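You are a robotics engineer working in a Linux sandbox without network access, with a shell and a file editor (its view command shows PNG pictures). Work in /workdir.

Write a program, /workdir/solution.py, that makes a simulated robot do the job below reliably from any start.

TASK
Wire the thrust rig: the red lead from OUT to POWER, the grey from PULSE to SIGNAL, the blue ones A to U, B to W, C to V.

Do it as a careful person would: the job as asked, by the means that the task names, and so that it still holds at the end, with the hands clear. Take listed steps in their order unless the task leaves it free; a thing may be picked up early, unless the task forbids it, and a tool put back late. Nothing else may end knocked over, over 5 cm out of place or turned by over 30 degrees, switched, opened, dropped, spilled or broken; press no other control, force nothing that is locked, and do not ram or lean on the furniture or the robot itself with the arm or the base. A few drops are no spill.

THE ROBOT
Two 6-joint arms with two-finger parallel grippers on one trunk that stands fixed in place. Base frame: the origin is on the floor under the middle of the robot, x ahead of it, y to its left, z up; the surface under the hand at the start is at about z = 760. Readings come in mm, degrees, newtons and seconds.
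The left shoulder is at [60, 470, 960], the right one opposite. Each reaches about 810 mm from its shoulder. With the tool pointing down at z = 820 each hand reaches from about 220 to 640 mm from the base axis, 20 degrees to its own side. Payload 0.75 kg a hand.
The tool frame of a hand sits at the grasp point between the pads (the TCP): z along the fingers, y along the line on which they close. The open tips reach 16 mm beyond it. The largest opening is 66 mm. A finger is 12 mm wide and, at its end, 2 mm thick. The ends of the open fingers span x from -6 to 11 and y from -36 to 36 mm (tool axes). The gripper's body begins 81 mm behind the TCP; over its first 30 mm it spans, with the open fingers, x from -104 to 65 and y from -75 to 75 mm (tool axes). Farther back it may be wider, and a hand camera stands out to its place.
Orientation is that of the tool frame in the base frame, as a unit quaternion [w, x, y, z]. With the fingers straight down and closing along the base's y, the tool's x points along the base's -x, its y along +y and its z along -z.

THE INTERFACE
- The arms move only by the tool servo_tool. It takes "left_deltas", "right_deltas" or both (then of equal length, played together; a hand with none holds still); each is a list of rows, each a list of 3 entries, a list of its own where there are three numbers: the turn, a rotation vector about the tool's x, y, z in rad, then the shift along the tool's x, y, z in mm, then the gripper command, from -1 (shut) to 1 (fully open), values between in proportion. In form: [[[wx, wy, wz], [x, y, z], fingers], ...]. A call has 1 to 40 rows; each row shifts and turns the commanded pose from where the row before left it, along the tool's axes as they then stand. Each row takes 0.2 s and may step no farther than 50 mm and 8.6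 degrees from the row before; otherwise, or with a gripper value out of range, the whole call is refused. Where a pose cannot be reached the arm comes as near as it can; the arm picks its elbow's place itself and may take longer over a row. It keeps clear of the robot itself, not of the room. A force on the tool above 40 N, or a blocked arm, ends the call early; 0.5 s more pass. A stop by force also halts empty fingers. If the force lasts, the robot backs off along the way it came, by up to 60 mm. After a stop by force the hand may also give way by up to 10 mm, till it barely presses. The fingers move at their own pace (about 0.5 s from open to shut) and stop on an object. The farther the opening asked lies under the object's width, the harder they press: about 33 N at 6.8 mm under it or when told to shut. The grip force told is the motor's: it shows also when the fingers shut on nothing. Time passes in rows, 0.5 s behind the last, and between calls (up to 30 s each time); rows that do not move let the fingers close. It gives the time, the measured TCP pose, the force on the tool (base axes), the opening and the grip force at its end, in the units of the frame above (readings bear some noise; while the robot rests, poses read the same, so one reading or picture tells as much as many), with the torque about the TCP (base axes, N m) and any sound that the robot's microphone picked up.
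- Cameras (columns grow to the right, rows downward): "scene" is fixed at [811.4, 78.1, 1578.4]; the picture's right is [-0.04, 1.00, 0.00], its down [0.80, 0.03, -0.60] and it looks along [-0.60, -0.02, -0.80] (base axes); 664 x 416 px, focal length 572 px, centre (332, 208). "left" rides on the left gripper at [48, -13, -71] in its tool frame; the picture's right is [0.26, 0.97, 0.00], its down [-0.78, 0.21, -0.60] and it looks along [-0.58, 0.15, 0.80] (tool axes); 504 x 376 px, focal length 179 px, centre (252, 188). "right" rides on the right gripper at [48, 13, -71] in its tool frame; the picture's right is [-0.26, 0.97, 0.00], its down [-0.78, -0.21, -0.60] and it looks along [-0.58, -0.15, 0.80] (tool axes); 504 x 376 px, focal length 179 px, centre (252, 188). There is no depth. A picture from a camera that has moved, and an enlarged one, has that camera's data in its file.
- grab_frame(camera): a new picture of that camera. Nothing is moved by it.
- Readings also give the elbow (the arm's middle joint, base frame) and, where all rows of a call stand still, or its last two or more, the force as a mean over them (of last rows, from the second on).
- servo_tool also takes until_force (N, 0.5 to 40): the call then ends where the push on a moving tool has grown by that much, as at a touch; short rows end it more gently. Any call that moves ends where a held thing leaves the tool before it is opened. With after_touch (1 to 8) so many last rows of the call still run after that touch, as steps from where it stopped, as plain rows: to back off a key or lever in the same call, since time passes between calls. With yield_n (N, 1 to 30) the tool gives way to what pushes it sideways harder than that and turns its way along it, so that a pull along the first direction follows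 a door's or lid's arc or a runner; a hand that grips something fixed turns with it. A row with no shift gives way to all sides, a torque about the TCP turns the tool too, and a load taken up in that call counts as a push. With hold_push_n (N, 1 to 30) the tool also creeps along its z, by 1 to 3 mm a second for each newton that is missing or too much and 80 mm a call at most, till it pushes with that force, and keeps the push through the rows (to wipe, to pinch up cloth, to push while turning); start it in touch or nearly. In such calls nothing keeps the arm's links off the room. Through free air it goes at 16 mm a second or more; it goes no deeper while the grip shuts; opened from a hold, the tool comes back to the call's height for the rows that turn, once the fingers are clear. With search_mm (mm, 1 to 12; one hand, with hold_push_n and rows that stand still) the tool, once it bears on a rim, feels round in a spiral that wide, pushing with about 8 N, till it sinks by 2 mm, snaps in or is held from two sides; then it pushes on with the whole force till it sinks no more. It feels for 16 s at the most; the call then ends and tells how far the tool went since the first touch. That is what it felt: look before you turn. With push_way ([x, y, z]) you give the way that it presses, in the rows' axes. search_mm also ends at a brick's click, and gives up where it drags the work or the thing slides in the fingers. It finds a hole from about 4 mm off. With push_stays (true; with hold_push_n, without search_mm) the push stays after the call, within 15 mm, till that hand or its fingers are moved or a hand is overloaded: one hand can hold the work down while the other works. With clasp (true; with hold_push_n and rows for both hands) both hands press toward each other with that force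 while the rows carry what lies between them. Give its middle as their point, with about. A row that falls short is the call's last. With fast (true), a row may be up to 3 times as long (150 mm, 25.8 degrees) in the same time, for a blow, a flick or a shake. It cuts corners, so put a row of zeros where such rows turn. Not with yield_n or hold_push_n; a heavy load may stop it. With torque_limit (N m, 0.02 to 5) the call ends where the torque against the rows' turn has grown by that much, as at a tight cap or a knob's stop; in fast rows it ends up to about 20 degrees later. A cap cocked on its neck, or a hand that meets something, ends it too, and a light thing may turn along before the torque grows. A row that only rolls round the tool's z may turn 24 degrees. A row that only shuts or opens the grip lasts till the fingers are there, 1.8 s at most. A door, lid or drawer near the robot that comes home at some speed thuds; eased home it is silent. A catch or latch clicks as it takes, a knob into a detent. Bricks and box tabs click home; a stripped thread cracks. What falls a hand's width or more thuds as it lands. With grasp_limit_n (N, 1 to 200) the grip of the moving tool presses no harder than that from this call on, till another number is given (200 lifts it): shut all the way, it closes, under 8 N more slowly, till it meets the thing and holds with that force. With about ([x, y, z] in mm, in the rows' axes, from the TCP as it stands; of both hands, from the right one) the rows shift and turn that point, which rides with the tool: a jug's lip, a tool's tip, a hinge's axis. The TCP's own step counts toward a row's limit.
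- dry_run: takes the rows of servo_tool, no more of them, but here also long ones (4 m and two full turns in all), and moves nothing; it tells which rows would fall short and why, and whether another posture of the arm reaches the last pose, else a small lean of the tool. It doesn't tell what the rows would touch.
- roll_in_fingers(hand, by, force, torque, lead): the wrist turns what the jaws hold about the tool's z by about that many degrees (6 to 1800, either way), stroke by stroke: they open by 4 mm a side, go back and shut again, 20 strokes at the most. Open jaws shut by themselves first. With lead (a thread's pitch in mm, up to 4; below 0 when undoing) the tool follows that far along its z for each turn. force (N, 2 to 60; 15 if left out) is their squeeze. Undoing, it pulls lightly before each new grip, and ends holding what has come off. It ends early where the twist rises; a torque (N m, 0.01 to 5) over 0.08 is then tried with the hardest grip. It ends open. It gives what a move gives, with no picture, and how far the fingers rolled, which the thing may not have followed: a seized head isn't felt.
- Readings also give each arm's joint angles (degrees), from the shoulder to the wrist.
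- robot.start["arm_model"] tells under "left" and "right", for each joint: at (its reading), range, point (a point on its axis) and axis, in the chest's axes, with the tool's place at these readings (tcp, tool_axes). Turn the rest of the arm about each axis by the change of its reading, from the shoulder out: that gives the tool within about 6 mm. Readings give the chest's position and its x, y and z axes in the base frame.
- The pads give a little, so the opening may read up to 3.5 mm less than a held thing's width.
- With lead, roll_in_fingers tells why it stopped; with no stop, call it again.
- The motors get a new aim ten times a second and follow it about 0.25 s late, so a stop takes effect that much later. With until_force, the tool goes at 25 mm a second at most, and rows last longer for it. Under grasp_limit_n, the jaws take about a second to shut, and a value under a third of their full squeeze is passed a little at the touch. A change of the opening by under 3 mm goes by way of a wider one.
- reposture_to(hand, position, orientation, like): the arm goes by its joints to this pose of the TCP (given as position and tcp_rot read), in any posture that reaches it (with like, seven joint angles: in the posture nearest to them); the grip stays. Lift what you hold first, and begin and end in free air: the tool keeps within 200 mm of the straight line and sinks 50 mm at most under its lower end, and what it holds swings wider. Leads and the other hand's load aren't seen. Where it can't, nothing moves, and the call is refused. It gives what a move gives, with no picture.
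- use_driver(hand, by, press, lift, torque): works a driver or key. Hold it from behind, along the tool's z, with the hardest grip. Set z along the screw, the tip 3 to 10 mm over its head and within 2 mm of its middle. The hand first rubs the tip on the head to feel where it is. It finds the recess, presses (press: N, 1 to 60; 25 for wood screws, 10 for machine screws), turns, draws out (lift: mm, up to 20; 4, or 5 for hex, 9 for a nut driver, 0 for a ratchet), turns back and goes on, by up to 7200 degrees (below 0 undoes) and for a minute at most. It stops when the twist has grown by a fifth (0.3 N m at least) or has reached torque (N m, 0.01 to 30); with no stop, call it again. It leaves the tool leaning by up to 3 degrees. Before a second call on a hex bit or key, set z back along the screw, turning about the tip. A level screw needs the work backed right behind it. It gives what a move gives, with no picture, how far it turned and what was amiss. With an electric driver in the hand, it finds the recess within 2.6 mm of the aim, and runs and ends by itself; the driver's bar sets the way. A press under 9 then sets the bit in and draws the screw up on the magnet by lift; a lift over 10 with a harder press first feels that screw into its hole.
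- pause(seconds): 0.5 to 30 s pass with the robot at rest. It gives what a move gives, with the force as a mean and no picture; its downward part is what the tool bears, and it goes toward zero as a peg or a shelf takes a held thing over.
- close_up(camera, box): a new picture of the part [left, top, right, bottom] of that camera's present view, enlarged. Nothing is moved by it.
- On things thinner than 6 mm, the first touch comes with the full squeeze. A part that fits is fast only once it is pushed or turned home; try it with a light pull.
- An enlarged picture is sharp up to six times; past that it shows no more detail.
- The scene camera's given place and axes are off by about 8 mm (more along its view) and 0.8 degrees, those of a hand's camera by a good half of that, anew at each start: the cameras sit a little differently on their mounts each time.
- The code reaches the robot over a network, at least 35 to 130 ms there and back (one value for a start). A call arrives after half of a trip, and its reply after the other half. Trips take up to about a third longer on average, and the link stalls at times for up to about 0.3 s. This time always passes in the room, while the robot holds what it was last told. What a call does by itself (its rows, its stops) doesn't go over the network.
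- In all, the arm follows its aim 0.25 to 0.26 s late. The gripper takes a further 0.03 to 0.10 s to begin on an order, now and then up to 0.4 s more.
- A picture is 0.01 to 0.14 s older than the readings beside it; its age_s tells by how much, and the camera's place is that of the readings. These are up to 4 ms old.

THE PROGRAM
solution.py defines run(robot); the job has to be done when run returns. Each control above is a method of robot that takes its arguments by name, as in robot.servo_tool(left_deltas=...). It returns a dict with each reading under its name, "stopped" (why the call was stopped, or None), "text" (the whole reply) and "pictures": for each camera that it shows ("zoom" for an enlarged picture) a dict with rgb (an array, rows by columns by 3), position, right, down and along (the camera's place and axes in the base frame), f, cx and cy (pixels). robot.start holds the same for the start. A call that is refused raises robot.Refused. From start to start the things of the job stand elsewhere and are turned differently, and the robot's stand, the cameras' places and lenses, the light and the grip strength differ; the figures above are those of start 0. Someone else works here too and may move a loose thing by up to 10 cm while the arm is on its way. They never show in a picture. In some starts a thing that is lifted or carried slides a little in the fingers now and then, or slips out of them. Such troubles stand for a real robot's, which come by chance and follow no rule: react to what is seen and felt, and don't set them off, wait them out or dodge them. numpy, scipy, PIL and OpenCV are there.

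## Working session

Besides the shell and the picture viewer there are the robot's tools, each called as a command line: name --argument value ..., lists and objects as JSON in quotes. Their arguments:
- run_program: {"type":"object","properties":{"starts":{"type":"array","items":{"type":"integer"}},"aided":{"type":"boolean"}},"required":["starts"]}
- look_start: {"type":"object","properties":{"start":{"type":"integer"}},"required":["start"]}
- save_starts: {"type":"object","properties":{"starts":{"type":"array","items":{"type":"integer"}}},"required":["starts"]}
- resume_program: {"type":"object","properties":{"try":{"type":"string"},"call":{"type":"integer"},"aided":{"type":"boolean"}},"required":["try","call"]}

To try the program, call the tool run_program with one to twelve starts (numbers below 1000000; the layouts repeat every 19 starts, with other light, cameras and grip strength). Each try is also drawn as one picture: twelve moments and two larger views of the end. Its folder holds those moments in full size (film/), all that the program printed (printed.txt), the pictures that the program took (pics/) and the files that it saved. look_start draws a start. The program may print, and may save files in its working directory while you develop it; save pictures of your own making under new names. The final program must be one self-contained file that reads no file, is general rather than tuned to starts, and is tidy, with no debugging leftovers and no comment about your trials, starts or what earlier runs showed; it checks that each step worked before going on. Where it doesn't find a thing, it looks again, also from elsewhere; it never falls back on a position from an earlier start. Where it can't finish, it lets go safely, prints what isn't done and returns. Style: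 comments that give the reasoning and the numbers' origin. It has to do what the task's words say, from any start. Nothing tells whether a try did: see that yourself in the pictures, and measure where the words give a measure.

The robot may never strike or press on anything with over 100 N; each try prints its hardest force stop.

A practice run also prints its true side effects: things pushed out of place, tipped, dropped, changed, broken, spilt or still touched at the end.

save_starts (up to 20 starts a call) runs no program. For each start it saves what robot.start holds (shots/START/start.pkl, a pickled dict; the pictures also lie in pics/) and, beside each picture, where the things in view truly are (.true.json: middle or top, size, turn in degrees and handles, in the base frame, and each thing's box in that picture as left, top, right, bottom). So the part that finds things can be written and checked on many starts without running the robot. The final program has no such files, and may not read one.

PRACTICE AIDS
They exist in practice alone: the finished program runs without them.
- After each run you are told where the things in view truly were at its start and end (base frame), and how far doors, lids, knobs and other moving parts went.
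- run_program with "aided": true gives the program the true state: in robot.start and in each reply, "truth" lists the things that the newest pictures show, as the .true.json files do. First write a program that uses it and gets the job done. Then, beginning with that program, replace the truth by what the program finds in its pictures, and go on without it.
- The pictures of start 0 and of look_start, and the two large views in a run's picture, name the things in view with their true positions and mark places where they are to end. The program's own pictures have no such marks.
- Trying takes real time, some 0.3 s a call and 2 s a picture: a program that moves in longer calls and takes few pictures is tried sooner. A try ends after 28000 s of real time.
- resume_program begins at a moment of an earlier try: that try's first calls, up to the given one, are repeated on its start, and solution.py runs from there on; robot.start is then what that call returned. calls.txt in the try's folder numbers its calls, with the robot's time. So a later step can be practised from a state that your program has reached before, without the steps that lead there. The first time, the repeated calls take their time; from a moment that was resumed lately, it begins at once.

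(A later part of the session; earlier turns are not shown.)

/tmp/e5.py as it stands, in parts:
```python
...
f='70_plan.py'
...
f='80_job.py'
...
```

run_program --starts '[97,98,99,100,101,102,103,104,105,106,107,108]'

```text
start 97: the program ran to its end; ended at 1305 s after 1033 calls; force stops 2, the hardest at 40 N; side effects: tr plug4a on the floor; tr plug4b on the floor; picture: runs/028_start97/film.png
truly, at the start (base frame, mm): red rig lead middle [440.0, 233.0, 762.0]; red rig plug middle [449.0, 323.0, 766.0], turned 109.0 degrees; red rig plug middle [489.0, 325.0, 766.0], turned 23.0 degrees; grey rig lead middle [291.0, 156.0, 762.0]; grey rig plug middle [308.0, 262.0, 766.0], turned 34.0 degrees; grey rig plug middle [345.0, 248.0, 766.0], turned 63.0 degrees; blue rig lead middle [340.0, -89.0, 762.0]; blue rig plug middle [319.0, 15.0, 766.0], turned 76.0 degrees; blue rig plug middle [359.0, 15.0, 766.0], turned 103.0 degrees; blue rig lead middle [419.0, -248.0, 762.0]; blue rig plug middle [402.0, -144.0, 766.0], turned 73.0 degrees; blue rig plug middle [442.0, -145.0, 766.0], turned 101.0 degrees; blue rig lead middle [319.0, -154.0, 763.0]; blue rig plug middle [306.0, -49.0, 766.0], turned 16.0 degrees; blue rig plug middle [346.0, -52.0, 766.0], turned -70.0 degrees; sponge middle [625.0, -25.0, 769.0]
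truly, at the end (base frame, mm): red rig lead middle [376.0, 168.0, 779.0]; red rig plug middle [461.0, 235.0, 796.0], turned -164.0 degrees; red rig plug middle [462.0, 74.0, 796.0], turned -95.0 degrees; grey rig lead middle [363.0, 89.0, 779.0]; grey rig plug middle [464.0, 145.0, 796.0], turned 152.0 degrees; grey rig plug middle [463.0, 32.0, 796.0], turned -90.0 degrees; blue rig lead middle [367.0, -86.0, 779.0]; blue rig plug middle [462.0, -10.0, 796.0], turned 92.0 degrees; blue rig plug middle [463.0, -161.0, 796.0], turned 108.0 degrees; blue rig lead middle [363.0, -150.0, 779.0]; blue rig plug middle [462.0, -94.0, 796.0], turned 142.0 degrees; blue rig plug middle [463.0, -205.0, 796.0], turned -176.0 degrees; blue rig lead middle [281.0, -339.0, 6.0]; blue rig plug middle [288.0, -231.0, 6.0], turned -54.0 degrees; blue rig plug middle [180.0, -272.0, 6.0], turned -63.0 degrees; motor arm middle [383.0, -554.0, 754.0], turned 2.0 degrees
truly, parts that move: fourth motor turns from 0 (shut) to 360 (open) degrees: 0 at the start, 0 to 0 on the way, 0 at the end; transmitter bind button slides from 0 (shut) to 2 (open) mm: -0 at the start, -0 to -0 on the way, -0 at the end
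Not wired: B to W. Last trouble: a blue plug is not to be seen.

start 98: the program ran to its end; ended at 1045 s after 812 calls; force stops 0; side effects: none; picture: runs/028_start98/film.png
truly, at the start (base frame, mm): red rig lead middle [428.0, 234.0, 762.0]; red rig plug middle [451.0, 331.0, 766.0], turned 77.0 degrees; red rig plug middle [490.0, 320.0, 766.0], turned -5.0 degrees; grey rig lead middle [326.0, 179.0, 762.0]; grey rig plug middle [302.0, 283.0, 766.0], turned 77.0 degrees; grey rig plug middle [342.0, 285.0, 766.0], turned 104.0 degrees; blue rig lead middle [407.0, -106.0, 762.0]; blue rig plug middle [384.0, -12.0, 766.0], turned 74.0 degrees; blue rig plug middle [424.0, -9.0, 766.0], turned 33.0 degrees; blue rig lead middle [441.0, -265.0, 762.0]; blue rig plug middle [397.0, -169.0, 766.0], turned 70.0 degrees; blue rig plug middle [435.0, -160.0, 766.0], turned 144.0 degrees; blue rig lead middle [352.0, -188.0, 762.0]; blue rig plug middle [311.0, -90.0, 766.0], turned 84.0 degrees; blue rig plug middle [351.0, -82.0, 766.0], turned -15.0 degrees; fourth propeller nut middle [605.0, 378.0, 869.0], turned -90.0 degrees
truly, at the end (base frame, mm): red rig lead middle [371.0, 162.0, 779.0]; red rig plug middle [462.0, 235.0, 796.0], turned -149.0 degrees; red rig plug middle [461.0, 74.0, 796.0], turned -143.0 degrees; grey rig lead middle [363.0, 89.0, 779.0]; grey rig plug middle [464.0, 145.0, 796.0], turned 154.0 degrees; grey rig plug middle [463.0, 32.0, 796.0], turned -91.0 degrees; blue rig lead middle [371.0, -81.0, 779.0]; blue rig plug middle [462.0, -10.0, 796.0], turned 91.0 degrees; blue rig plug middle [462.0, -161.0, 796.0], turned -136.0 degrees; blue rig lead middle [363.0, -150.0, 779.0]; blue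 rig plug middle [462.0, -94.0, 796.0], turned 133.0 degrees; blue rig plug middle [463.0, -205.0, 796.0], turned 151.0 degrees; blue rig lead middle [374.0, -150.0, 779.0]; blue rig plug middle [463.0, -52.0, 796.0], turned 94.0 degrees; blue rig plug middle [462.0, -249.0, 796.0], turned 147.0 degrees; motor arm middle [383.0, -554.0, 754.0], turned 2.0 degrees
truly, parts that move: transmitter bind button slides from 0 (shut) to 2 (open) mm: -0 at the start, -0 to -0 on the way, -0 at the end; fourth motor turns from 0 (shut) to 360 (open) degrees: 0 at the start, 0 to 0 on the way, 0 at the end
All five leads are wired.

start 99: the program ran to its end; ended at 1073 s after 825 calls; force stops 0; side effects: none; picture: runs/028_start99/film.png
truly, at the start (base frame, mm): red rig lead middle [419.0, 159.0, 764.0]; red rig plug middle [433.0, 265.0, 766.0], turned 91.0 degrees; red rig plug middle [466.0, 243.0, 766.0], turned 38.0 degrees; grey rig lead middle [377.0, 72.0, 762.0]; grey rig plug middle [357.0, 177.0, 766.0], turned 73.0 degrees; grey rig plug middle [397.0, 177.0, 766.0], turned 89.0 degrees; blue rig lead middle [430.0, -101.0, 762.0]; blue rig plug middle [426.0, 6.0, 766.0], turned 67.0 degrees; blue rig plug middle [462.0, -12.0, 766.0], turned 40.0 degrees; blue rig lead middle [436.0, -217.0, 762.0]; blue rig plug middle [367.0, -136.0, 766.0], turned 142.0 degrees; blue rig plug middle [406.0, -131.0, 766.0], turned 58.0 degrees; blue rig lead middle [418.0, -340.0, 762.0]; blue rig plug middle [383.0, -240.0, 766.0], turned 82.0 degrees; blue rig plug middle [422.0, -234.0, 766.0], turned 92.0 degrees
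truly, at the end (base frame, mm): red rig lead middle [421.0, 96.0, 780.0]; red rig plug middle [512.0, 185.0, 796.0], turned -126.0 degrees; red rig plug middle [511.0, 24.0, 796.0], turned -94.0 degrees; grey rig lead middle [413.0, 38.0, 780.0]; grey rig plug middle [514.0, 95.0, 796.0], turned -86.0 degrees; grey rig plug middle [514.0, -18.0, 796.0], turned -91.0 degrees; blue rig lead middle [419.0, -145.0, 778.0]; blue rig plug middle [513.0, -60.0, 796.0], turned 90.0 degrees; blue rig plug middle [512.0, -211.0, 796.0], turned 115.0 degrees; blue rig lead middle [418.0, -218.0, 780.0]; blue rig plug middle [513.0, -144.0, 796.0], turned 138.0 degrees; blue rig plug middle [513.0, -255.0, 796.0], turned 140.0 degrees; blue rig lead middle [424.0, -199.0, 780.0]; blue rig plug middle [513.0, -102.0, 796.0], turned 94.0 degrees; blue rig plug middle [513.0, -299.0, 796.0], turned 130.0 degrees; motor arm middle [433.0, -604.0, 754.0], turned 2.0 degrees
truly, parts that move: transmitter bind button slides from 0 (shut) to 2 (open) mm: -0 at the start, -0 to -0 on the way, -0 at the end; fourth motor turns from 0 (shut) to 360 (open) degrees: 0 at the start, 0 to 0 on the way, 0 at the end
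All five leads are wired.

start 100: the program ran to its end; ended at 1041 s after 819 calls; force stops 0; side effects: none; picture: runs/028_start100/film.png
truly, at the start (base frame, mm): red rig lead middle [442.0, 310.0, 762.0]; red rig plug middle [469.0, 411.0, 766.0], turned 84.0 degrees; red rig plug middle [505.0, 394.0, 766.0], turned 52.0 degrees; grey rig lead middle [359.0, 113.0, 762.0]; grey rig plug middle [353.0, 219.0, 766.0], turned 67.0 degrees; grey rig plug middle [393.0, 214.0, 766.0], turned 95.0 degrees; blue rig lead middle [467.0, -35.0, 767.0]; blue rig plug middle [441.0, 26.0, 766.0], turned 58.0 degrees; blue rig plug middle [472.0, 50.0, 766.0], turned -145.0 degrees; blue rig lead middle [463.0, -182.0, 762.0]; blue rig plug middle [448.0, -78.0, 766.0], turned 49.0 degrees; blue rig plug middle [488.0, -80.0, 766.0], turned 111.0 degrees; blue rig lead middle [360.0, -154.0, 762.0]; blue rig plug middle [351.0, -48.0, 766.0], turned 67.0 degrees; blue rig plug middle [391.0, -53.0, 766.0], turned 98.0 degrees; sponge middle [675.0, 25.0, 769.0]
truly, at the end (base frame, mm): red rig lead middle [419.0, 205.0, 779.0]; red rig plug middle [511.0, 285.0, 796.0], turned 179.0 degrees; red rig plug middle [512.0, 124.0, 796.0], turned -147.0 degrees; grey rig lead middle [414.0, 139.0, 779.0]; grey rig plug middle [514.0, 195.0, 796.0], turned -152.0 degrees; grey rig plug middle [514.0, 82.0, 796.0], turned -91.0 degrees; blue rig lead middle [429.0, -19.0, 795.0]; blue rig plug middle [513.0, 40.0, 796.0], turned 91.0 degrees; blue rig plug middle [513.0, -111.0, 796.0], turned 94.0 degrees; blue rig lead middle [413.0, -100.0, 781.0]; blue rig plug middle [512.0, -44.0, 796.0], turned 92.0 degrees; blue rig plug middle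 [513.0, -155.0, 796.0], turned 159.0 degrees; blue rig lead middle [424.0, -100.0, 782.0]; blue rig plug middle [512.0, -2.0, 796.0], turned 92.0 degrees; blue rig plug middle [513.0, -199.0, 796.0], turned 145.0 degrees; motor arm middle [433.0, -504.0, 754.0], turned 2.0 degrees
truly, parts that move: transmitter bind button slides from 0 (shut) to 2 (open) mm: -0 at the start, -0 to -0 on the way, -0 at the end; fourth motor turns from 0 (shut) to 360 (open) degrees: 0 at the start, 0 to 0 on the way, 0 at the end
All five leads are wired.

start 101: the program ran to its end; ended at 1064 s after 773 calls; force stops 0; side effects: none; picture: runs/028_start101/film.png
truly, at the start (base frame, mm): red rig lead middle [417.0, 243.0, 762.0]; red rig plug middle [388.0, 343.0, 766.0], turned 115.0 degrees; red rig plug middle [428.0, 346.0, 766.0], turned 83.0 degrees; grey rig lead middle [295.0, 160.0, 762.0]; grey rig plug middle [331.0, 261.0, 766.0], turned 30.0 degrees; grey rig plug middle [366.0, 240.0, 766.0], turned 38.0 degrees; blue rig lead middle [394.0, -76.0, 772.0]; blue rig plug middle [358.0, 1.0, 766.0], turned 91.0 degrees; blue rig plug middle [397.0, -7.0, 766.0], turned 135.0 degrees; blue rig lead middle [407.0, -210.0, 762.0]; blue rig plug middle [385.0, -106.0, 766.0], turned 71.0 degrees; blue rig plug middle [425.0, -106.0, 766.0], turned 95.0 degrees; blue rig lead middle [305.0, -156.0, 762.0]; blue rig plug middle [313.0, -50.0, 766.0], turned 57.0 degrees; blue rig plug middle [351.0, -61.0, 766.0], turned 67.0 degrees; sponge middle [625.0, 25.0, 769.0]
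truly, at the end (base frame, mm): red rig lead middle [369.0, 205.0, 779.0]; red rig plug middle [462.0, 285.0, 796.0], turned -71.0 degrees; red rig plug middle [461.0, 124.0, 796.0], turned 161.0 degrees; grey rig lead middle [363.0, 139.0, 779.0]; grey rig plug middle [463.0, 195.0, 796.0], turned 106.0 degrees; grey rig plug middle [464.0, 82.0, 796.0], turned -7.0 degrees; blue rig lead middle [382.0, -47.0, 783.0]; blue rig plug middle [463.0, 40.0, 796.0], turned 91.0 degrees; blue rig plug middle [463.0, -111.0, 796.0], turned 177.0 degrees; blue rig lead middle [363.0, -100.0, 779.0]; blue rig plug middle [462.0, -44.0, 796.0], turned 92.0 degrees; blue rig plug middle [463.0, -155.0, 796.0], turned -138.0 degrees; blue rig lead middle [375.0, -99.0, 779.0]; blue rig plug middle [463.0, -2.0, 796.0], turned 91.0 degrees; blue rig plug middle [463.0, -199.0, 796.0], turned 163.0 degrees; motor arm middle [383.0, -504.0, 754.0], turned 2.0 degrees
truly, parts that move: transmitter bind button slides from 0 (shut) to 2 (open) mm: -0 at the start, -0 to -0 on the way, -0 at the end; fourth motor turns from 0 (shut) to 360 (open) degrees: 0 at the start, 0 to 0 on the way, 0 at the end
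All five leads are wired.

start 102: the program ran to its end; ended at 1049 s after 820 calls; force stops 0; side effects: none; picture: runs/028_start102/film.png
truly, at the start (base frame, mm): red rig lead middle [440.0, 114.0, 762.0]; red rig plug middle [389.0, 199.0, 766.0], turned 133.0 degrees; red rig plug middle [423.0, 220.0, 766.0], turned 113.0 degrees; grey rig lead middle [273.0, 118.0, 762.0]; grey rig plug middle [309.0, 219.0, 766.0], turned -56.0 degrees; grey rig plug middle [343.0, 198.0, 766.0], turned -20.0 degrees; blue rig lead middle [363.0, -65.0, 763.0]; blue rig plug middle [357.0, 39.0, 766.0], turned 112.0 degrees; blue rig plug middle [389.0, 15.0, 766.0], turned 20.0 degrees; blue rig lead middle [360.0, -152.0, 763.0]; blue rig plug middle [306.0, -59.0, 766.0], turned 106.0 degrees; blue rig plug middle [345.0, -55.0, 766.0], turned 92.0 degrees; blue rig lead middle [310.0, -284.0, 762.0]; blue rig plug middle [307.0, -178.0, 766.0], turned 64.0 degrees; blue rig plug middle [346.0, -184.0, 766.0], turned 69.0 degrees; fourth propeller nut middle [605.0, 378.0, 869.0], turned -90.0 degrees
truly, at the end (base frame, mm): red rig lead middle [370.0, 161.0, 778.0]; red rig plug middle [462.0, 235.0, 796.0], turned 46.0 degrees; red rig plug middle [461.0, 74.0, 796.0], turned -104.0 degrees; grey rig lead middle [363.0, 88.0, 779.0]; grey rig plug middle [464.0, 145.0, 796.0], turned -114.0 degrees; grey rig plug middle [464.0, 32.0, 796.0], turned -91.0 degrees; blue rig lead middle [373.0, -99.0, 778.0]; blue rig plug middle [463.0, -10.0, 796.0], turned 92.0 degrees; blue rig plug middle [462.0, -161.0, 796.0], turned 120.0 degrees; blue rig lead middle [365.0, -162.0, 779.0]; blue rig plug middle [463.0, -94.0, 796.0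], turned 72.0 degrees; blue rig plug middle [463.0, -205.0, 796.0], turned -147.0 degrees; blue rig lead middle [374.0, -150.0, 780.0]; blue rig plug middle [462.0, -52.0, 796.0], turned 93.0 degrees; blue rig plug middle [463.0, -249.0, 796.0], turned 169.0 degrees; motor arm middle [383.0, -554.0, 754.0], turned 2.0 degrees
truly, parts that move: fourth motor turns from 0 (shut) to 360 (open) degrees: 0 at the start, 0 to 0 on the way, 0 at the end; transmitter bind button slides from 0 (shut) to 2 (open) mm: -0 at the start, -0 to -0 on the way, -0 at the end
All five leads are wired.

start 103: the program ran to its end; ended at 1019 s after 774 calls; force stops 0; side effects: none; picture: runs/028_start103/film.png
truly, at the start (base frame, mm): red rig lead middle [443.0, 115.0, 762.0]; red rig plug middle [393.0, 199.0, 766.0], turned 141.0 degrees; red rig plug middle [427.0, 221.0, 766.0], turned 115.0 degrees; grey rig lead middle [343.0, 194.0, 762.0]; grey rig plug middle [324.0, 298.0, 766.0], turned 74.0 degrees; grey rig plug middle [364.0, 298.0, 766.0], turned 101.0 degrees; blue rig lead middle [412.0, -117.0, 768.0]; blue rig plug middle [391.0, -49.0, 766.0], turned 28.0 degrees; blue rig plug middle [429.0, -37.0, 766.0], turned -46.0 degrees; blue rig lead middle [398.0, -252.0, 762.0]; blue rig plug middle [400.0, -146.0, 766.0], turned 89.0 degrees; blue rig plug middle [439.0, -155.0, 766.0], turned 72.0 degrees; blue rig lead middle [389.0, -320.0, 763.0]; blue rig plug middle [284.0, -279.0, 766.0], turned 165.0 degrees; blue rig plug middle [368.0, -206.0, 767.0], turned -66.0 degrees; sponge middle [625.0, -25.0, 769.0]
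truly, at the end (base frame, mm): red rig lead middle [370.0, 162.0, 779.0]; red rig plug middle [461.0, 235.0, 796.0], turned -168.0 degrees; red rig plug middle [461.0, 74.0, 796.0], turned -160.0 degrees; grey rig lead middle [363.0, 89.0, 779.0]; grey rig plug middle [463.0, 145.0, 796.0], turned 127.0 degrees; grey rig plug middle [464.0, 32.0, 796.0], turned -91.0 degrees; blue rig lead middle [380.0, -81.0, 790.0]; blue rig plug middle [463.0, -10.0, 796.0], turned 93.0 degrees; blue rig plug middle [463.0, -161.0, 796.0], turned 85.0 degrees; blue rig lead middle [363.0, -152.0, 779.0]; blue rig plug middle [462.0, -94.0, 796.0], turned -170.0 degrees; blue rig plug middle [462.0, -205.0, 796.0], turned -166.0 degrees; blue rig lead middle [374.0, -149.0, 779.0]; blue rig plug middle [462.0, -52.0, 796.0], turned 80.0 degrees; blue rig plug middle [463.0, -249.0, 796.0], turned 128.0 degrees; motor arm middle [383.0, -554.0, 754.0], turned 2.0 degrees
truly, parts that move: transmitter bind button slides from 0 (shut) to 2 (open) mm: -0 at the start, -0 to -0 on the way, -0 at the end; fourth motor turns from 0 (shut) to 360 (open) degrees: 0 at the start, 0 to 0 on the way, 0 at the end
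All five leads are wired.

start 104: the program ran to its end; ended at 1063 s after 806 calls; force stops 0; side effects: none; picture: runs/028_start104/film.png
truly, at the start (base frame, mm): red rig lead middle [441.0, 85.0, 762.0]; red rig plug middle [388.0, 168.0, 766.0], turned 143.0 degrees; red rig plug middle [421.0, 190.0, 766.0], turned 118.0 degrees; grey rig lead middle [295.0, 105.0, 762.0]; grey rig plug middle [304.0, 211.0, 766.0], turned 56.0 degrees; grey rig plug middle [343.0, 200.0, 766.0], turned 84.0 degrees; blue rig lead middle [406.0, -37.0, 762.0]; blue rig plug middle [362.0, 58.0, 766.0], turned 88.0 degrees; blue rig plug middle [401.0, 68.0, 766.0], turned 116.0 degrees; blue rig lead middle [402.0, -259.0, 762.0]; blue rig plug middle [390.0, -154.0, 766.0], turned 70.0 degrees; blue rig plug middle [430.0, -157.0, 766.0], turned 98.0 degrees; blue rig lead middle [294.0, -312.0, 762.0]; blue rig plug middle [323.0, -211.0, 766.0], turned 32.0 degrees; blue rig plug middle [359.0, -229.0, 766.0], turned 47.0 degrees; transmitter bind button middle [674.0, 107.0, 802.0], slid to -0.0 (shut 0.0, open 2.0)
truly, at the end (base frame, mm): red rig lead middle [370.0, 161.0, 778.0]; red rig plug middle [462.0, 235.0, 796.0], turned -102.0 degrees; red rig plug middle [462.0, 74.0, 796.0], turned -88.0 degrees; grey rig lead middle [364.0, 89.0, 778.0]; grey rig plug middle [464.0, 145.0, 796.0], turned -70.0 degrees; grey rig plug middle [464.0, 32.0, 796.0], turned -91.0 degrees; blue rig lead middle [367.0, -84.0, 778.0]; blue rig plug middle [463.0, -10.0, 796.0], turned 91.0 degrees; blue rig plug middle [463.0, -161.0, 796.0], turned 160.0 degrees; blue rig lead middle [363.0, -149.0, 780.0]; blue rig plug middle [462.0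, -94.0, 796.0], turned 15.0 degrees; blue rig plug middle [463.0, -205.0, 796.0], turned 137.0 degrees; blue rig lead middle [374.0, -150.0, 780.0]; blue rig plug middle [463.0, -52.0, 796.0], turned 92.0 degrees; blue rig plug middle [463.0, -249.0, 796.0], turned 114.0 degrees; motor arm middle [383.0, -554.0, 754.0], turned 2.0 degrees
truly, parts that move: transmitter bind button slides from 0 (shut) to 2 (open) mm: -0 at the start, -0 to -0 on the way, -0 at the end; fourth motor turns from 0 (shut) to 360 (open) degrees: 0 at the start, 0 to 0 on the way, 0 at the end
All five leads are wired.

start 105: the program ran to its end; ended at 1065 s after 802 calls; force stops 0; side effects: none; picture: runs/028_start105/film.png
truly, at the start (base frame, mm): red rig lead middle [332.0, 237.0, 762.0]; red rig plug middle [335.0, 341.0, 766.0], turned 79.0 degrees; red rig plug middle [374.0, 332.0, 766.0], turned -23.0 degrees; grey rig lead middle [343.0, 313.0, 768.0]; grey rig plug middle [270.0, 389.0, 766.0], turned 154.0 degrees; grey rig plug middle [307.0, 405.0, 766.0], turned -7.0 degrees; blue rig lead middle [347.0, 35.0, 762.0]; blue rig plug middle [337.0, 140.0, 766.0], turned 67.0 degrees; blue rig plug middle [377.0, 136.0, 766.0], turned 99.0 degrees; blue rig lead middle [300.0, -114.0, 762.0]; blue rig plug middle [259.0, -17.0, 766.0], turned 87.0 degrees; blue rig plug middle [298.0, -9.0, 766.0], turned 113.0 degrees; blue rig lead middle [293.0, -183.0, 763.0]; blue rig plug middle [251.0, -86.0, 766.0], turned 32.0 degrees; blue rig plug middle [290.0, -77.0, 766.0], turned -54.0 degrees; transmitter bind button middle [624.0, 157.0, 802.0], slid to -0.0 (shut 0.0, open 2.0)
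truly, at the end (base frame, mm): red rig lead middle [319.0, 204.0, 779.0]; red rig plug middle [411.0, 285.0, 797.0], turned -141.0 degrees; red rig plug middle [411.0, 124.0, 796.0], turned -52.0 degrees; grey rig lead middle [317.0, 127.0, 780.0]; grey rig plug middle [414.0, 195.0, 796.0], turned -157.0 degrees; grey rig plug middle [414.0, 82.0, 796.0], turned 130.0 degrees; blue rig lead middle [317.0, -35.0, 778.0]; blue rig plug middle [413.0, 40.0, 796.0], turned -122.0 degrees; blue rig plug middle [413.0, -111.0, 796.0], turned 88.0 degrees; blue rig lead middle [313.0, -99.0, 780.0]; blue rig plug middle [413.0, -44.0, 796.0], turned 95.0 degrees; blue rig plug middle [413.0, -155.0, 796.0], turned 165.0 degrees; blue rig lead middle [324.0, -99.0, 781.0]; blue rig plug middle [413.0, -2.0, 796.0], turned 91.0 degrees; blue rig plug middle [412.0, -199.0, 796.0], turned 130.0 degrees; motor arm middle [333.0, -504.0, 754.0], turned 2.0 degrees
truly, parts that move: transmitter bind button slides from 0 (shut) to 2 (open) mm: -0 at the start, -0 to -0 on the way, -0 at the end; fourth motor turns from 0 (shut) to 360 (open) degrees: 0 at the start, 0 to 0 on the way, 0 at the end
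All five leads are wired.

start 106: the program ran to its end; ended at 1084 s after 776 calls; force stops 0; side effects: none; picture: runs/028_start106/film.png
truly, at the start (base frame, mm): red rig lead middle [440.0, 274.0, 762.0]; red rig plug middle [407.0, 369.0, 766.0], turned -92.0 degrees; red rig plug middle [442.0, 380.0, 766.0], turned 91.0 degrees; grey rig lead middle [369.0, 254.0, 762.0]; grey rig plug middle [323.0, 358.0, 766.0], turned 102.0 degrees; grey rig plug middle [370.0, 354.0, 766.0], turned -161.0 degrees; blue rig lead middle [386.0, 50.0, 762.0]; blue rig plug middle [324.0, 135.0, 766.0], turned 98.0 degrees; blue rig plug middle [360.0, 152.0, 766.0], turned 130.0 degrees; blue rig lead middle [312.0, -79.0, 762.0]; blue rig plug middle [321.0, 26.0, 766.0], turned 58.0 degrees; blue rig plug middle [359.0, 16.0, 766.0], turned 87.0 degrees; blue rig lead middle [348.0, -170.0, 763.0]; blue rig plug middle [324.0, -67.0, 767.0], turned -88.0 degrees; blue rig plug middle [364.0, -66.0, 766.0], turned 121.0 degrees; transmitter bind button middle [674.0, 207.0, 802.0], slid to -0.0 (shut 0.0, open 2.0)
truly, at the end (base frame, mm): red rig lead middle [368.0, 254.0, 779.0]; red rig plug middle [461.0, 335.0, 797.0], turned -141.0 degrees; red rig plug middle [461.0, 174.0, 796.0], turned 5.0 degrees; grey rig lead middle [363.0, 189.0, 779.0]; grey rig plug middle [464.0, 245.0, 796.0], turned -117.0 degrees; grey rig plug middle [463.0, 132.0, 796.0], turned 115.0 degrees; blue rig lead middle [367.0, 14.0, 779.0]; blue rig plug middle [463.0, 90.0, 796.0], turned -116.0 degrees; blue rig plug middle [463.0, -61.0, 796.0], turned 88.0 degrees; blue rig lead middle [374.0, -50.0, 781.0]; blue rig plug middle [462.0, 48.0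, 796.0], turned 91.0 degrees; blue rig plug middle [463.0, -149.0, 796.0], turned 159.0 degrees; blue rig lead middle [363.0, -50.0, 780.0]; blue rig plug middle [462.0, 6.0, 796.0], turned 91.0 degrees; blue rig plug middle [463.0, -105.0, 796.0], turned -179.0 degrees; motor arm middle [383.0, -454.0, 754.0], turned 2.0 degrees
truly, parts that move: transmitter bind button slides from 0 (shut) to 2 (open) mm: -0 at the start, -0 to -0 on the way, -0 at the end; fourth motor turns from 0 (shut) to 360 (open) degrees: 0 at the start, 0 to 0 on the way, 0 at the end
All five leads are wired.

start 107: the program ran to its end; ended at 1105 s after 815 calls; force stops 0; side effects: none; picture: runs/028_start107/film.png
truly, at the start (base frame, mm): red rig lead middle [367.0, 164.0, 762.0]; red rig plug middle [390.0, 265.0, 766.0], turned 86.0 degrees; red rig plug middle [426.0, 249.0, 766.0], turned 54.0 degrees; grey rig lead middle [246.0, 69.0, 762.0]; grey rig plug middle [249.0, 175.0, 766.0], turned 61.0 degrees; grey rig plug middle [288.0, 167.0, 766.0], turned 89.0 degrees; blue rig lead middle [314.0, -167.0, 762.0]; blue rig plug middle [350.0, -68.0, 766.0], turned 44.0 degrees; blue rig plug middle [384.0, -88.0, 766.0], turned 72.0 degrees; blue rig lead middle [387.0, -327.0, 762.0]; blue rig plug middle [346.0, -230.0, 766.0], turned 99.0 degrees; blue rig plug middle [385.0, -221.0, 766.0], turned 106.0 degrees; blue rig lead middle [304.0, -301.0, 762.0]; blue rig plug middle [256.0, -207.0, 766.0], turned 91.0 degrees; blue rig plug middle [295.0, -196.0, 766.0], turned 118.0 degrees; transmitter bind button middle [624.0, 7.0, 802.0], slid to -0.0 (shut 0.0, open 2.0)
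truly, at the end (base frame, mm): red rig lead middle [319.0, 54.0, 777.0]; red rig plug middle [411.0, 135.0, 795.0], turned -25.0 degrees; red rig plug middle [412.0, -26.0, 796.0], turned -90.0 degrees; grey rig lead middle [313.0, -12.0, 780.0]; grey rig plug middle [413.0, 45.0, 796.0], turned -134.0 degrees; grey rig plug middle [414.0, -68.0, 796.0], turned -91.0 degrees; blue rig lead middle [317.0, -187.0, 778.0]; blue rig plug middle [412.0, -110.0, 796.0], turned -109.0 degrees; blue rig plug middle [412.0, -261.0, 796.0], turned 114.0 degrees; blue rig lead middle [313.0, -249.0, 781.0]; blue rig plug middle [413.0, -194.0, 796.0], turned 122.0 degrees; blue rig plug middle [413.0, -305.0, 796.0], turned -177.0 degrees; blue rig lead middle [323.0, -250.0, 781.0]; blue rig plug middle [412.0, -152.0, 796.0], turned 95.0 degrees; blue rig plug middle [412.0, -349.0, 796.0], turned 137.0 degrees; yellow fuse middle [291.0, 652.0, 776.0], turned -85.0 degrees
truly, parts that move: transmitter bind button slides from 0 (shut) to 2 (open) mm: -0 at the start, -0 to -0 on the way, -0 at the end; fourth motor turns from 0 (shut) to 360 (open) degrees: 0 at the start, 0 to 0 on the way, 0 at the end
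All five leads are wired.

start 108: the program ran to its end; ended at 1243 s after 919 calls; force stops 0; side effects: none; picture: runs/028_start108/film.png
truly, at the start (base frame, mm): red rig lead middle [410.0, 221.0, 763.0]; red rig plug middle [409.0, 292.0, 766.0], turned 121.0 degrees; red rig plug middle [443.0, 313.0, 766.0], turned 68.0 degrees; grey rig lead middle [308.0, 81.0, 762.0]; grey rig plug middle [263.0, 174.0, 766.0], turned 112.0 degrees; grey rig plug middle [300.0, 189.0, 766.0], turned 114.0 degrees; blue rig lead middle [386.0, -80.0, 762.0]; blue rig plug middle [337.0, 12.0, 766.0], turned 113.0 degrees; blue rig plug middle [375.0, 26.0, 766.0], turned 112.0 degrees; blue rig lead middle [324.0, -203.0, 767.0]; blue rig plug middle [273.0, -110.0, 766.0], turned 113.0 degrees; blue rig plug middle [312.0, -105.0, 766.0], turned 27.0 degrees; blue rig lead middle [269.0, -283.0, 762.0]; blue rig plug middle [287.0, -179.0, 766.0], turned 57.0 degrees; blue rig plug middle [325.0, -193.0, 766.0], turned 14.0 degrees; transmitter bind button middle [624.0, 57.0, 802.0], slid to -0.0 (shut 0.0, open 2.0)
truly, at the end (base frame, mm): red rig lead middle [327.0, 121.0, 778.0]; red rig plug middle [411.0, 185.0, 796.0], turned -140.0 degrees; red rig plug middle [411.0, 24.0, 796.0], turned -85.0 degrees; grey rig lead middle [313.0, 45.0, 778.0]; grey rig plug middle [412.0, 95.0, 796.0], turned -133.0 degrees; grey rig plug middle [414.0, -18.0, 796.0], turned -91.0 degrees; blue rig lead middle [317.0, -133.0, 779.0]; blue rig plug middle [412.0, -60.0, 796.0], turned -113.0 degrees; blue rig plug middle [412.0, -211.0, 796.0], turned 143.0 degrees; blue rig lead middle [315.0, -212.0, 781.0]; blue rig plug middle [412.0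, -144.0, 796.0], turned 29.0 degrees; blue rig plug middle [412.0, -255.0, 796.0], turned -142.0 degrees; blue rig lead middle [324.0, -199.0, 780.0]; blue rig plug middle [413.0, -102.0, 796.0], turned 33.0 degrees; blue rig plug middle [413.0, -299.0, 796.0], turned 146.0 degrees; motor arm middle [333.0, -604.0, 754.0], turned 2.0 degrees
truly, parts that move: transmitter bind button slides from 0 (shut) to 2 (open) mm: -0 at the start, -0 to -0 on the way, -0 at the end; fourth motor turns from 0 (shut) to 360 (open) degrees: 0 at the start, 0 to 0 on the way, 0 at the end
All five leads are wired.
```

```bash
cd /workdir; grep -v "servo_tool$\|close_up$\|grab_frame$" runs/028_start97/calls.txt | cut -c1-200 | head; python3 - <<'EOF'
L=[l.split() for l in open('/workdir/runs/028_start97/calls.txt')]
s=''.join({'servo_tool':'m','close_up':'c','grab_frame':'g'}.get(l[3].strip(':,'),'?') for l in L if l[0].isdigit())
import re
pos=0
for m in re.finditer('(mcccc){5}',s):
    print(pos+1,s[pos:m.start()],'| survey',m.start()+1,m.end(),L[m.end()-1][1]);pos=m.end()
EOF
ls runs/028_start97/pics | wc -l
```

```text
1 mggmcmcmcmcmcmcmcmcmcmcmmmcmmcmcmcmcmcmcmcmcmcmcmcmmmcmmc | survey 58 82 94.0
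83 mcmmmmmmmmmm | survey 95 119 152.3
120 mcmmmmmmmmm | survey 131 155 195.6
156 mcmmmmmmmmm | survey 167 191 244.9
192 mcmmmmmmmmm | survey 203 227 289.0
228 mcmcmmmmmmcmmmcmmmmmmmmmm | survey 253 277 350.0
278 mcmcmmmmmmcmmmcmmmmmmmmmm | survey 303 327 414.2
328 mcmcmmmmmmcmmmcmmmmmmmmm | survey 352 376 475.9
377 mcmcmmmmmmcmmmcmmmmmmmmmm | survey 402 426 539.8
427 mcmcmmmmmmcmmmcmmmmmmcmmmcmmmmmmmcmmmcmmmmmmmcmmmcmmmmmmmcmmmcmmmmmmmmcmmmcmmmmmmmcmmmcmmmmmmmmm | survey 523 547 747.4
548 mcmcmmmmmmcmmmcmmmmmmmmmmm | survey 574 598 816.1
599  | survey 599 623 838.8
624 mcmcmmmmmmcmmmcmmmmmmmmm | survey 648 672 898.9
673  | survey 673 697 921.5
698  | survey 698 722 943.7
723  | survey 723 747 965.0
748  | survey 748 772 987.9
773  | survey 773 797 1011.1
798  | survey 798 822 1033.1
823  | survey 823 847 1056.6
848 mcmmmmmmmmm | survey 859 883 1106.8
884  | survey 884 908 1131.6
909 mcmcmmmmmmcmmmcmmmmmmmmm | survey 933 957 1197.2
958  | survey 958 982 1224.6
983 mcmcmmmmmmcmmmcmmmmmmmmmm | survey 1008 1032 1287.2
1164
```

View /workdir/runs/028_start97/film.png

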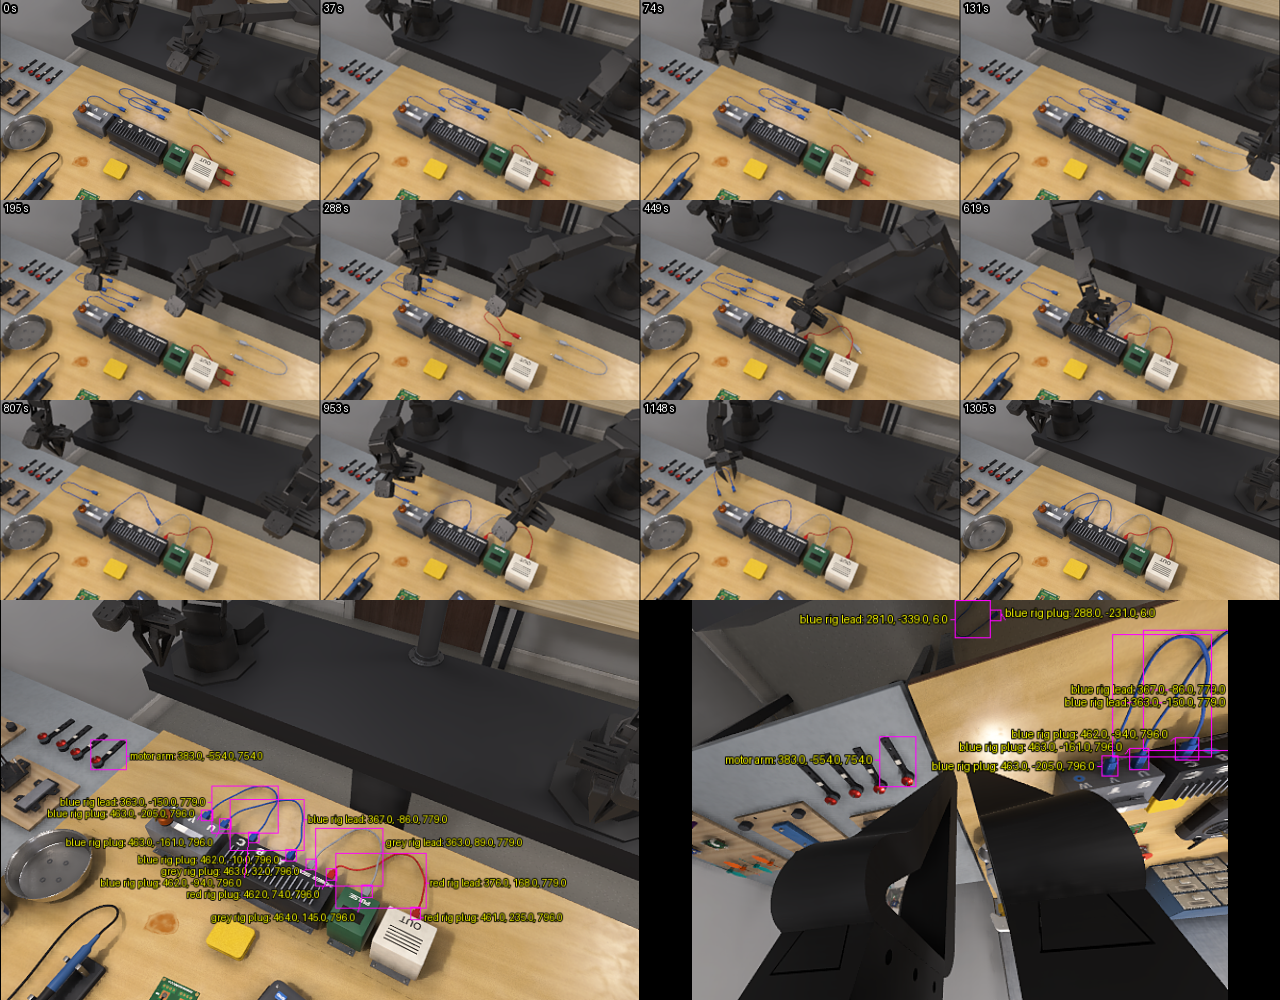

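```bash
cd /workdir && cat > pc.py <<'EOF'
"""pc.py run call... : the program's pictures of those calls (final builds)"""
import sys,glob,cv2,numpy as np
run='runs/'+sys.argv[1]
L=[l.split() for l in open(run+'/calls.txt') if l[0].isdigit()]
fs=sorted(glob.glob(run+'/pics/*_zoom.png'),key=lambda f:int(f.split('/')[-1].split('_')[0]))
calls=[int(l[0]) for l in L if l[3].startswith('close_up')]
print(len(fs),len(calls))
ims=[]
for c in sys.argv[2:]:
    im=cv2.resize(cv2.imread(fs[calls.index(int(c))]),(480,358));cv2.putText(im,c,(4,20),0,.7,(0,255,0),2);ims.append(im)
while len(ims)%3:ims.append(ims[0]*0)
cv2.imwrite('v/m.png',np.vstack([np.hstack(ims[i:i+3]) for i in range(0,len(ims),3)]))
EOF
python3 pc.py 028_start97 415 416 428 430 437 441 448 452 536
```

```text
577 577
```

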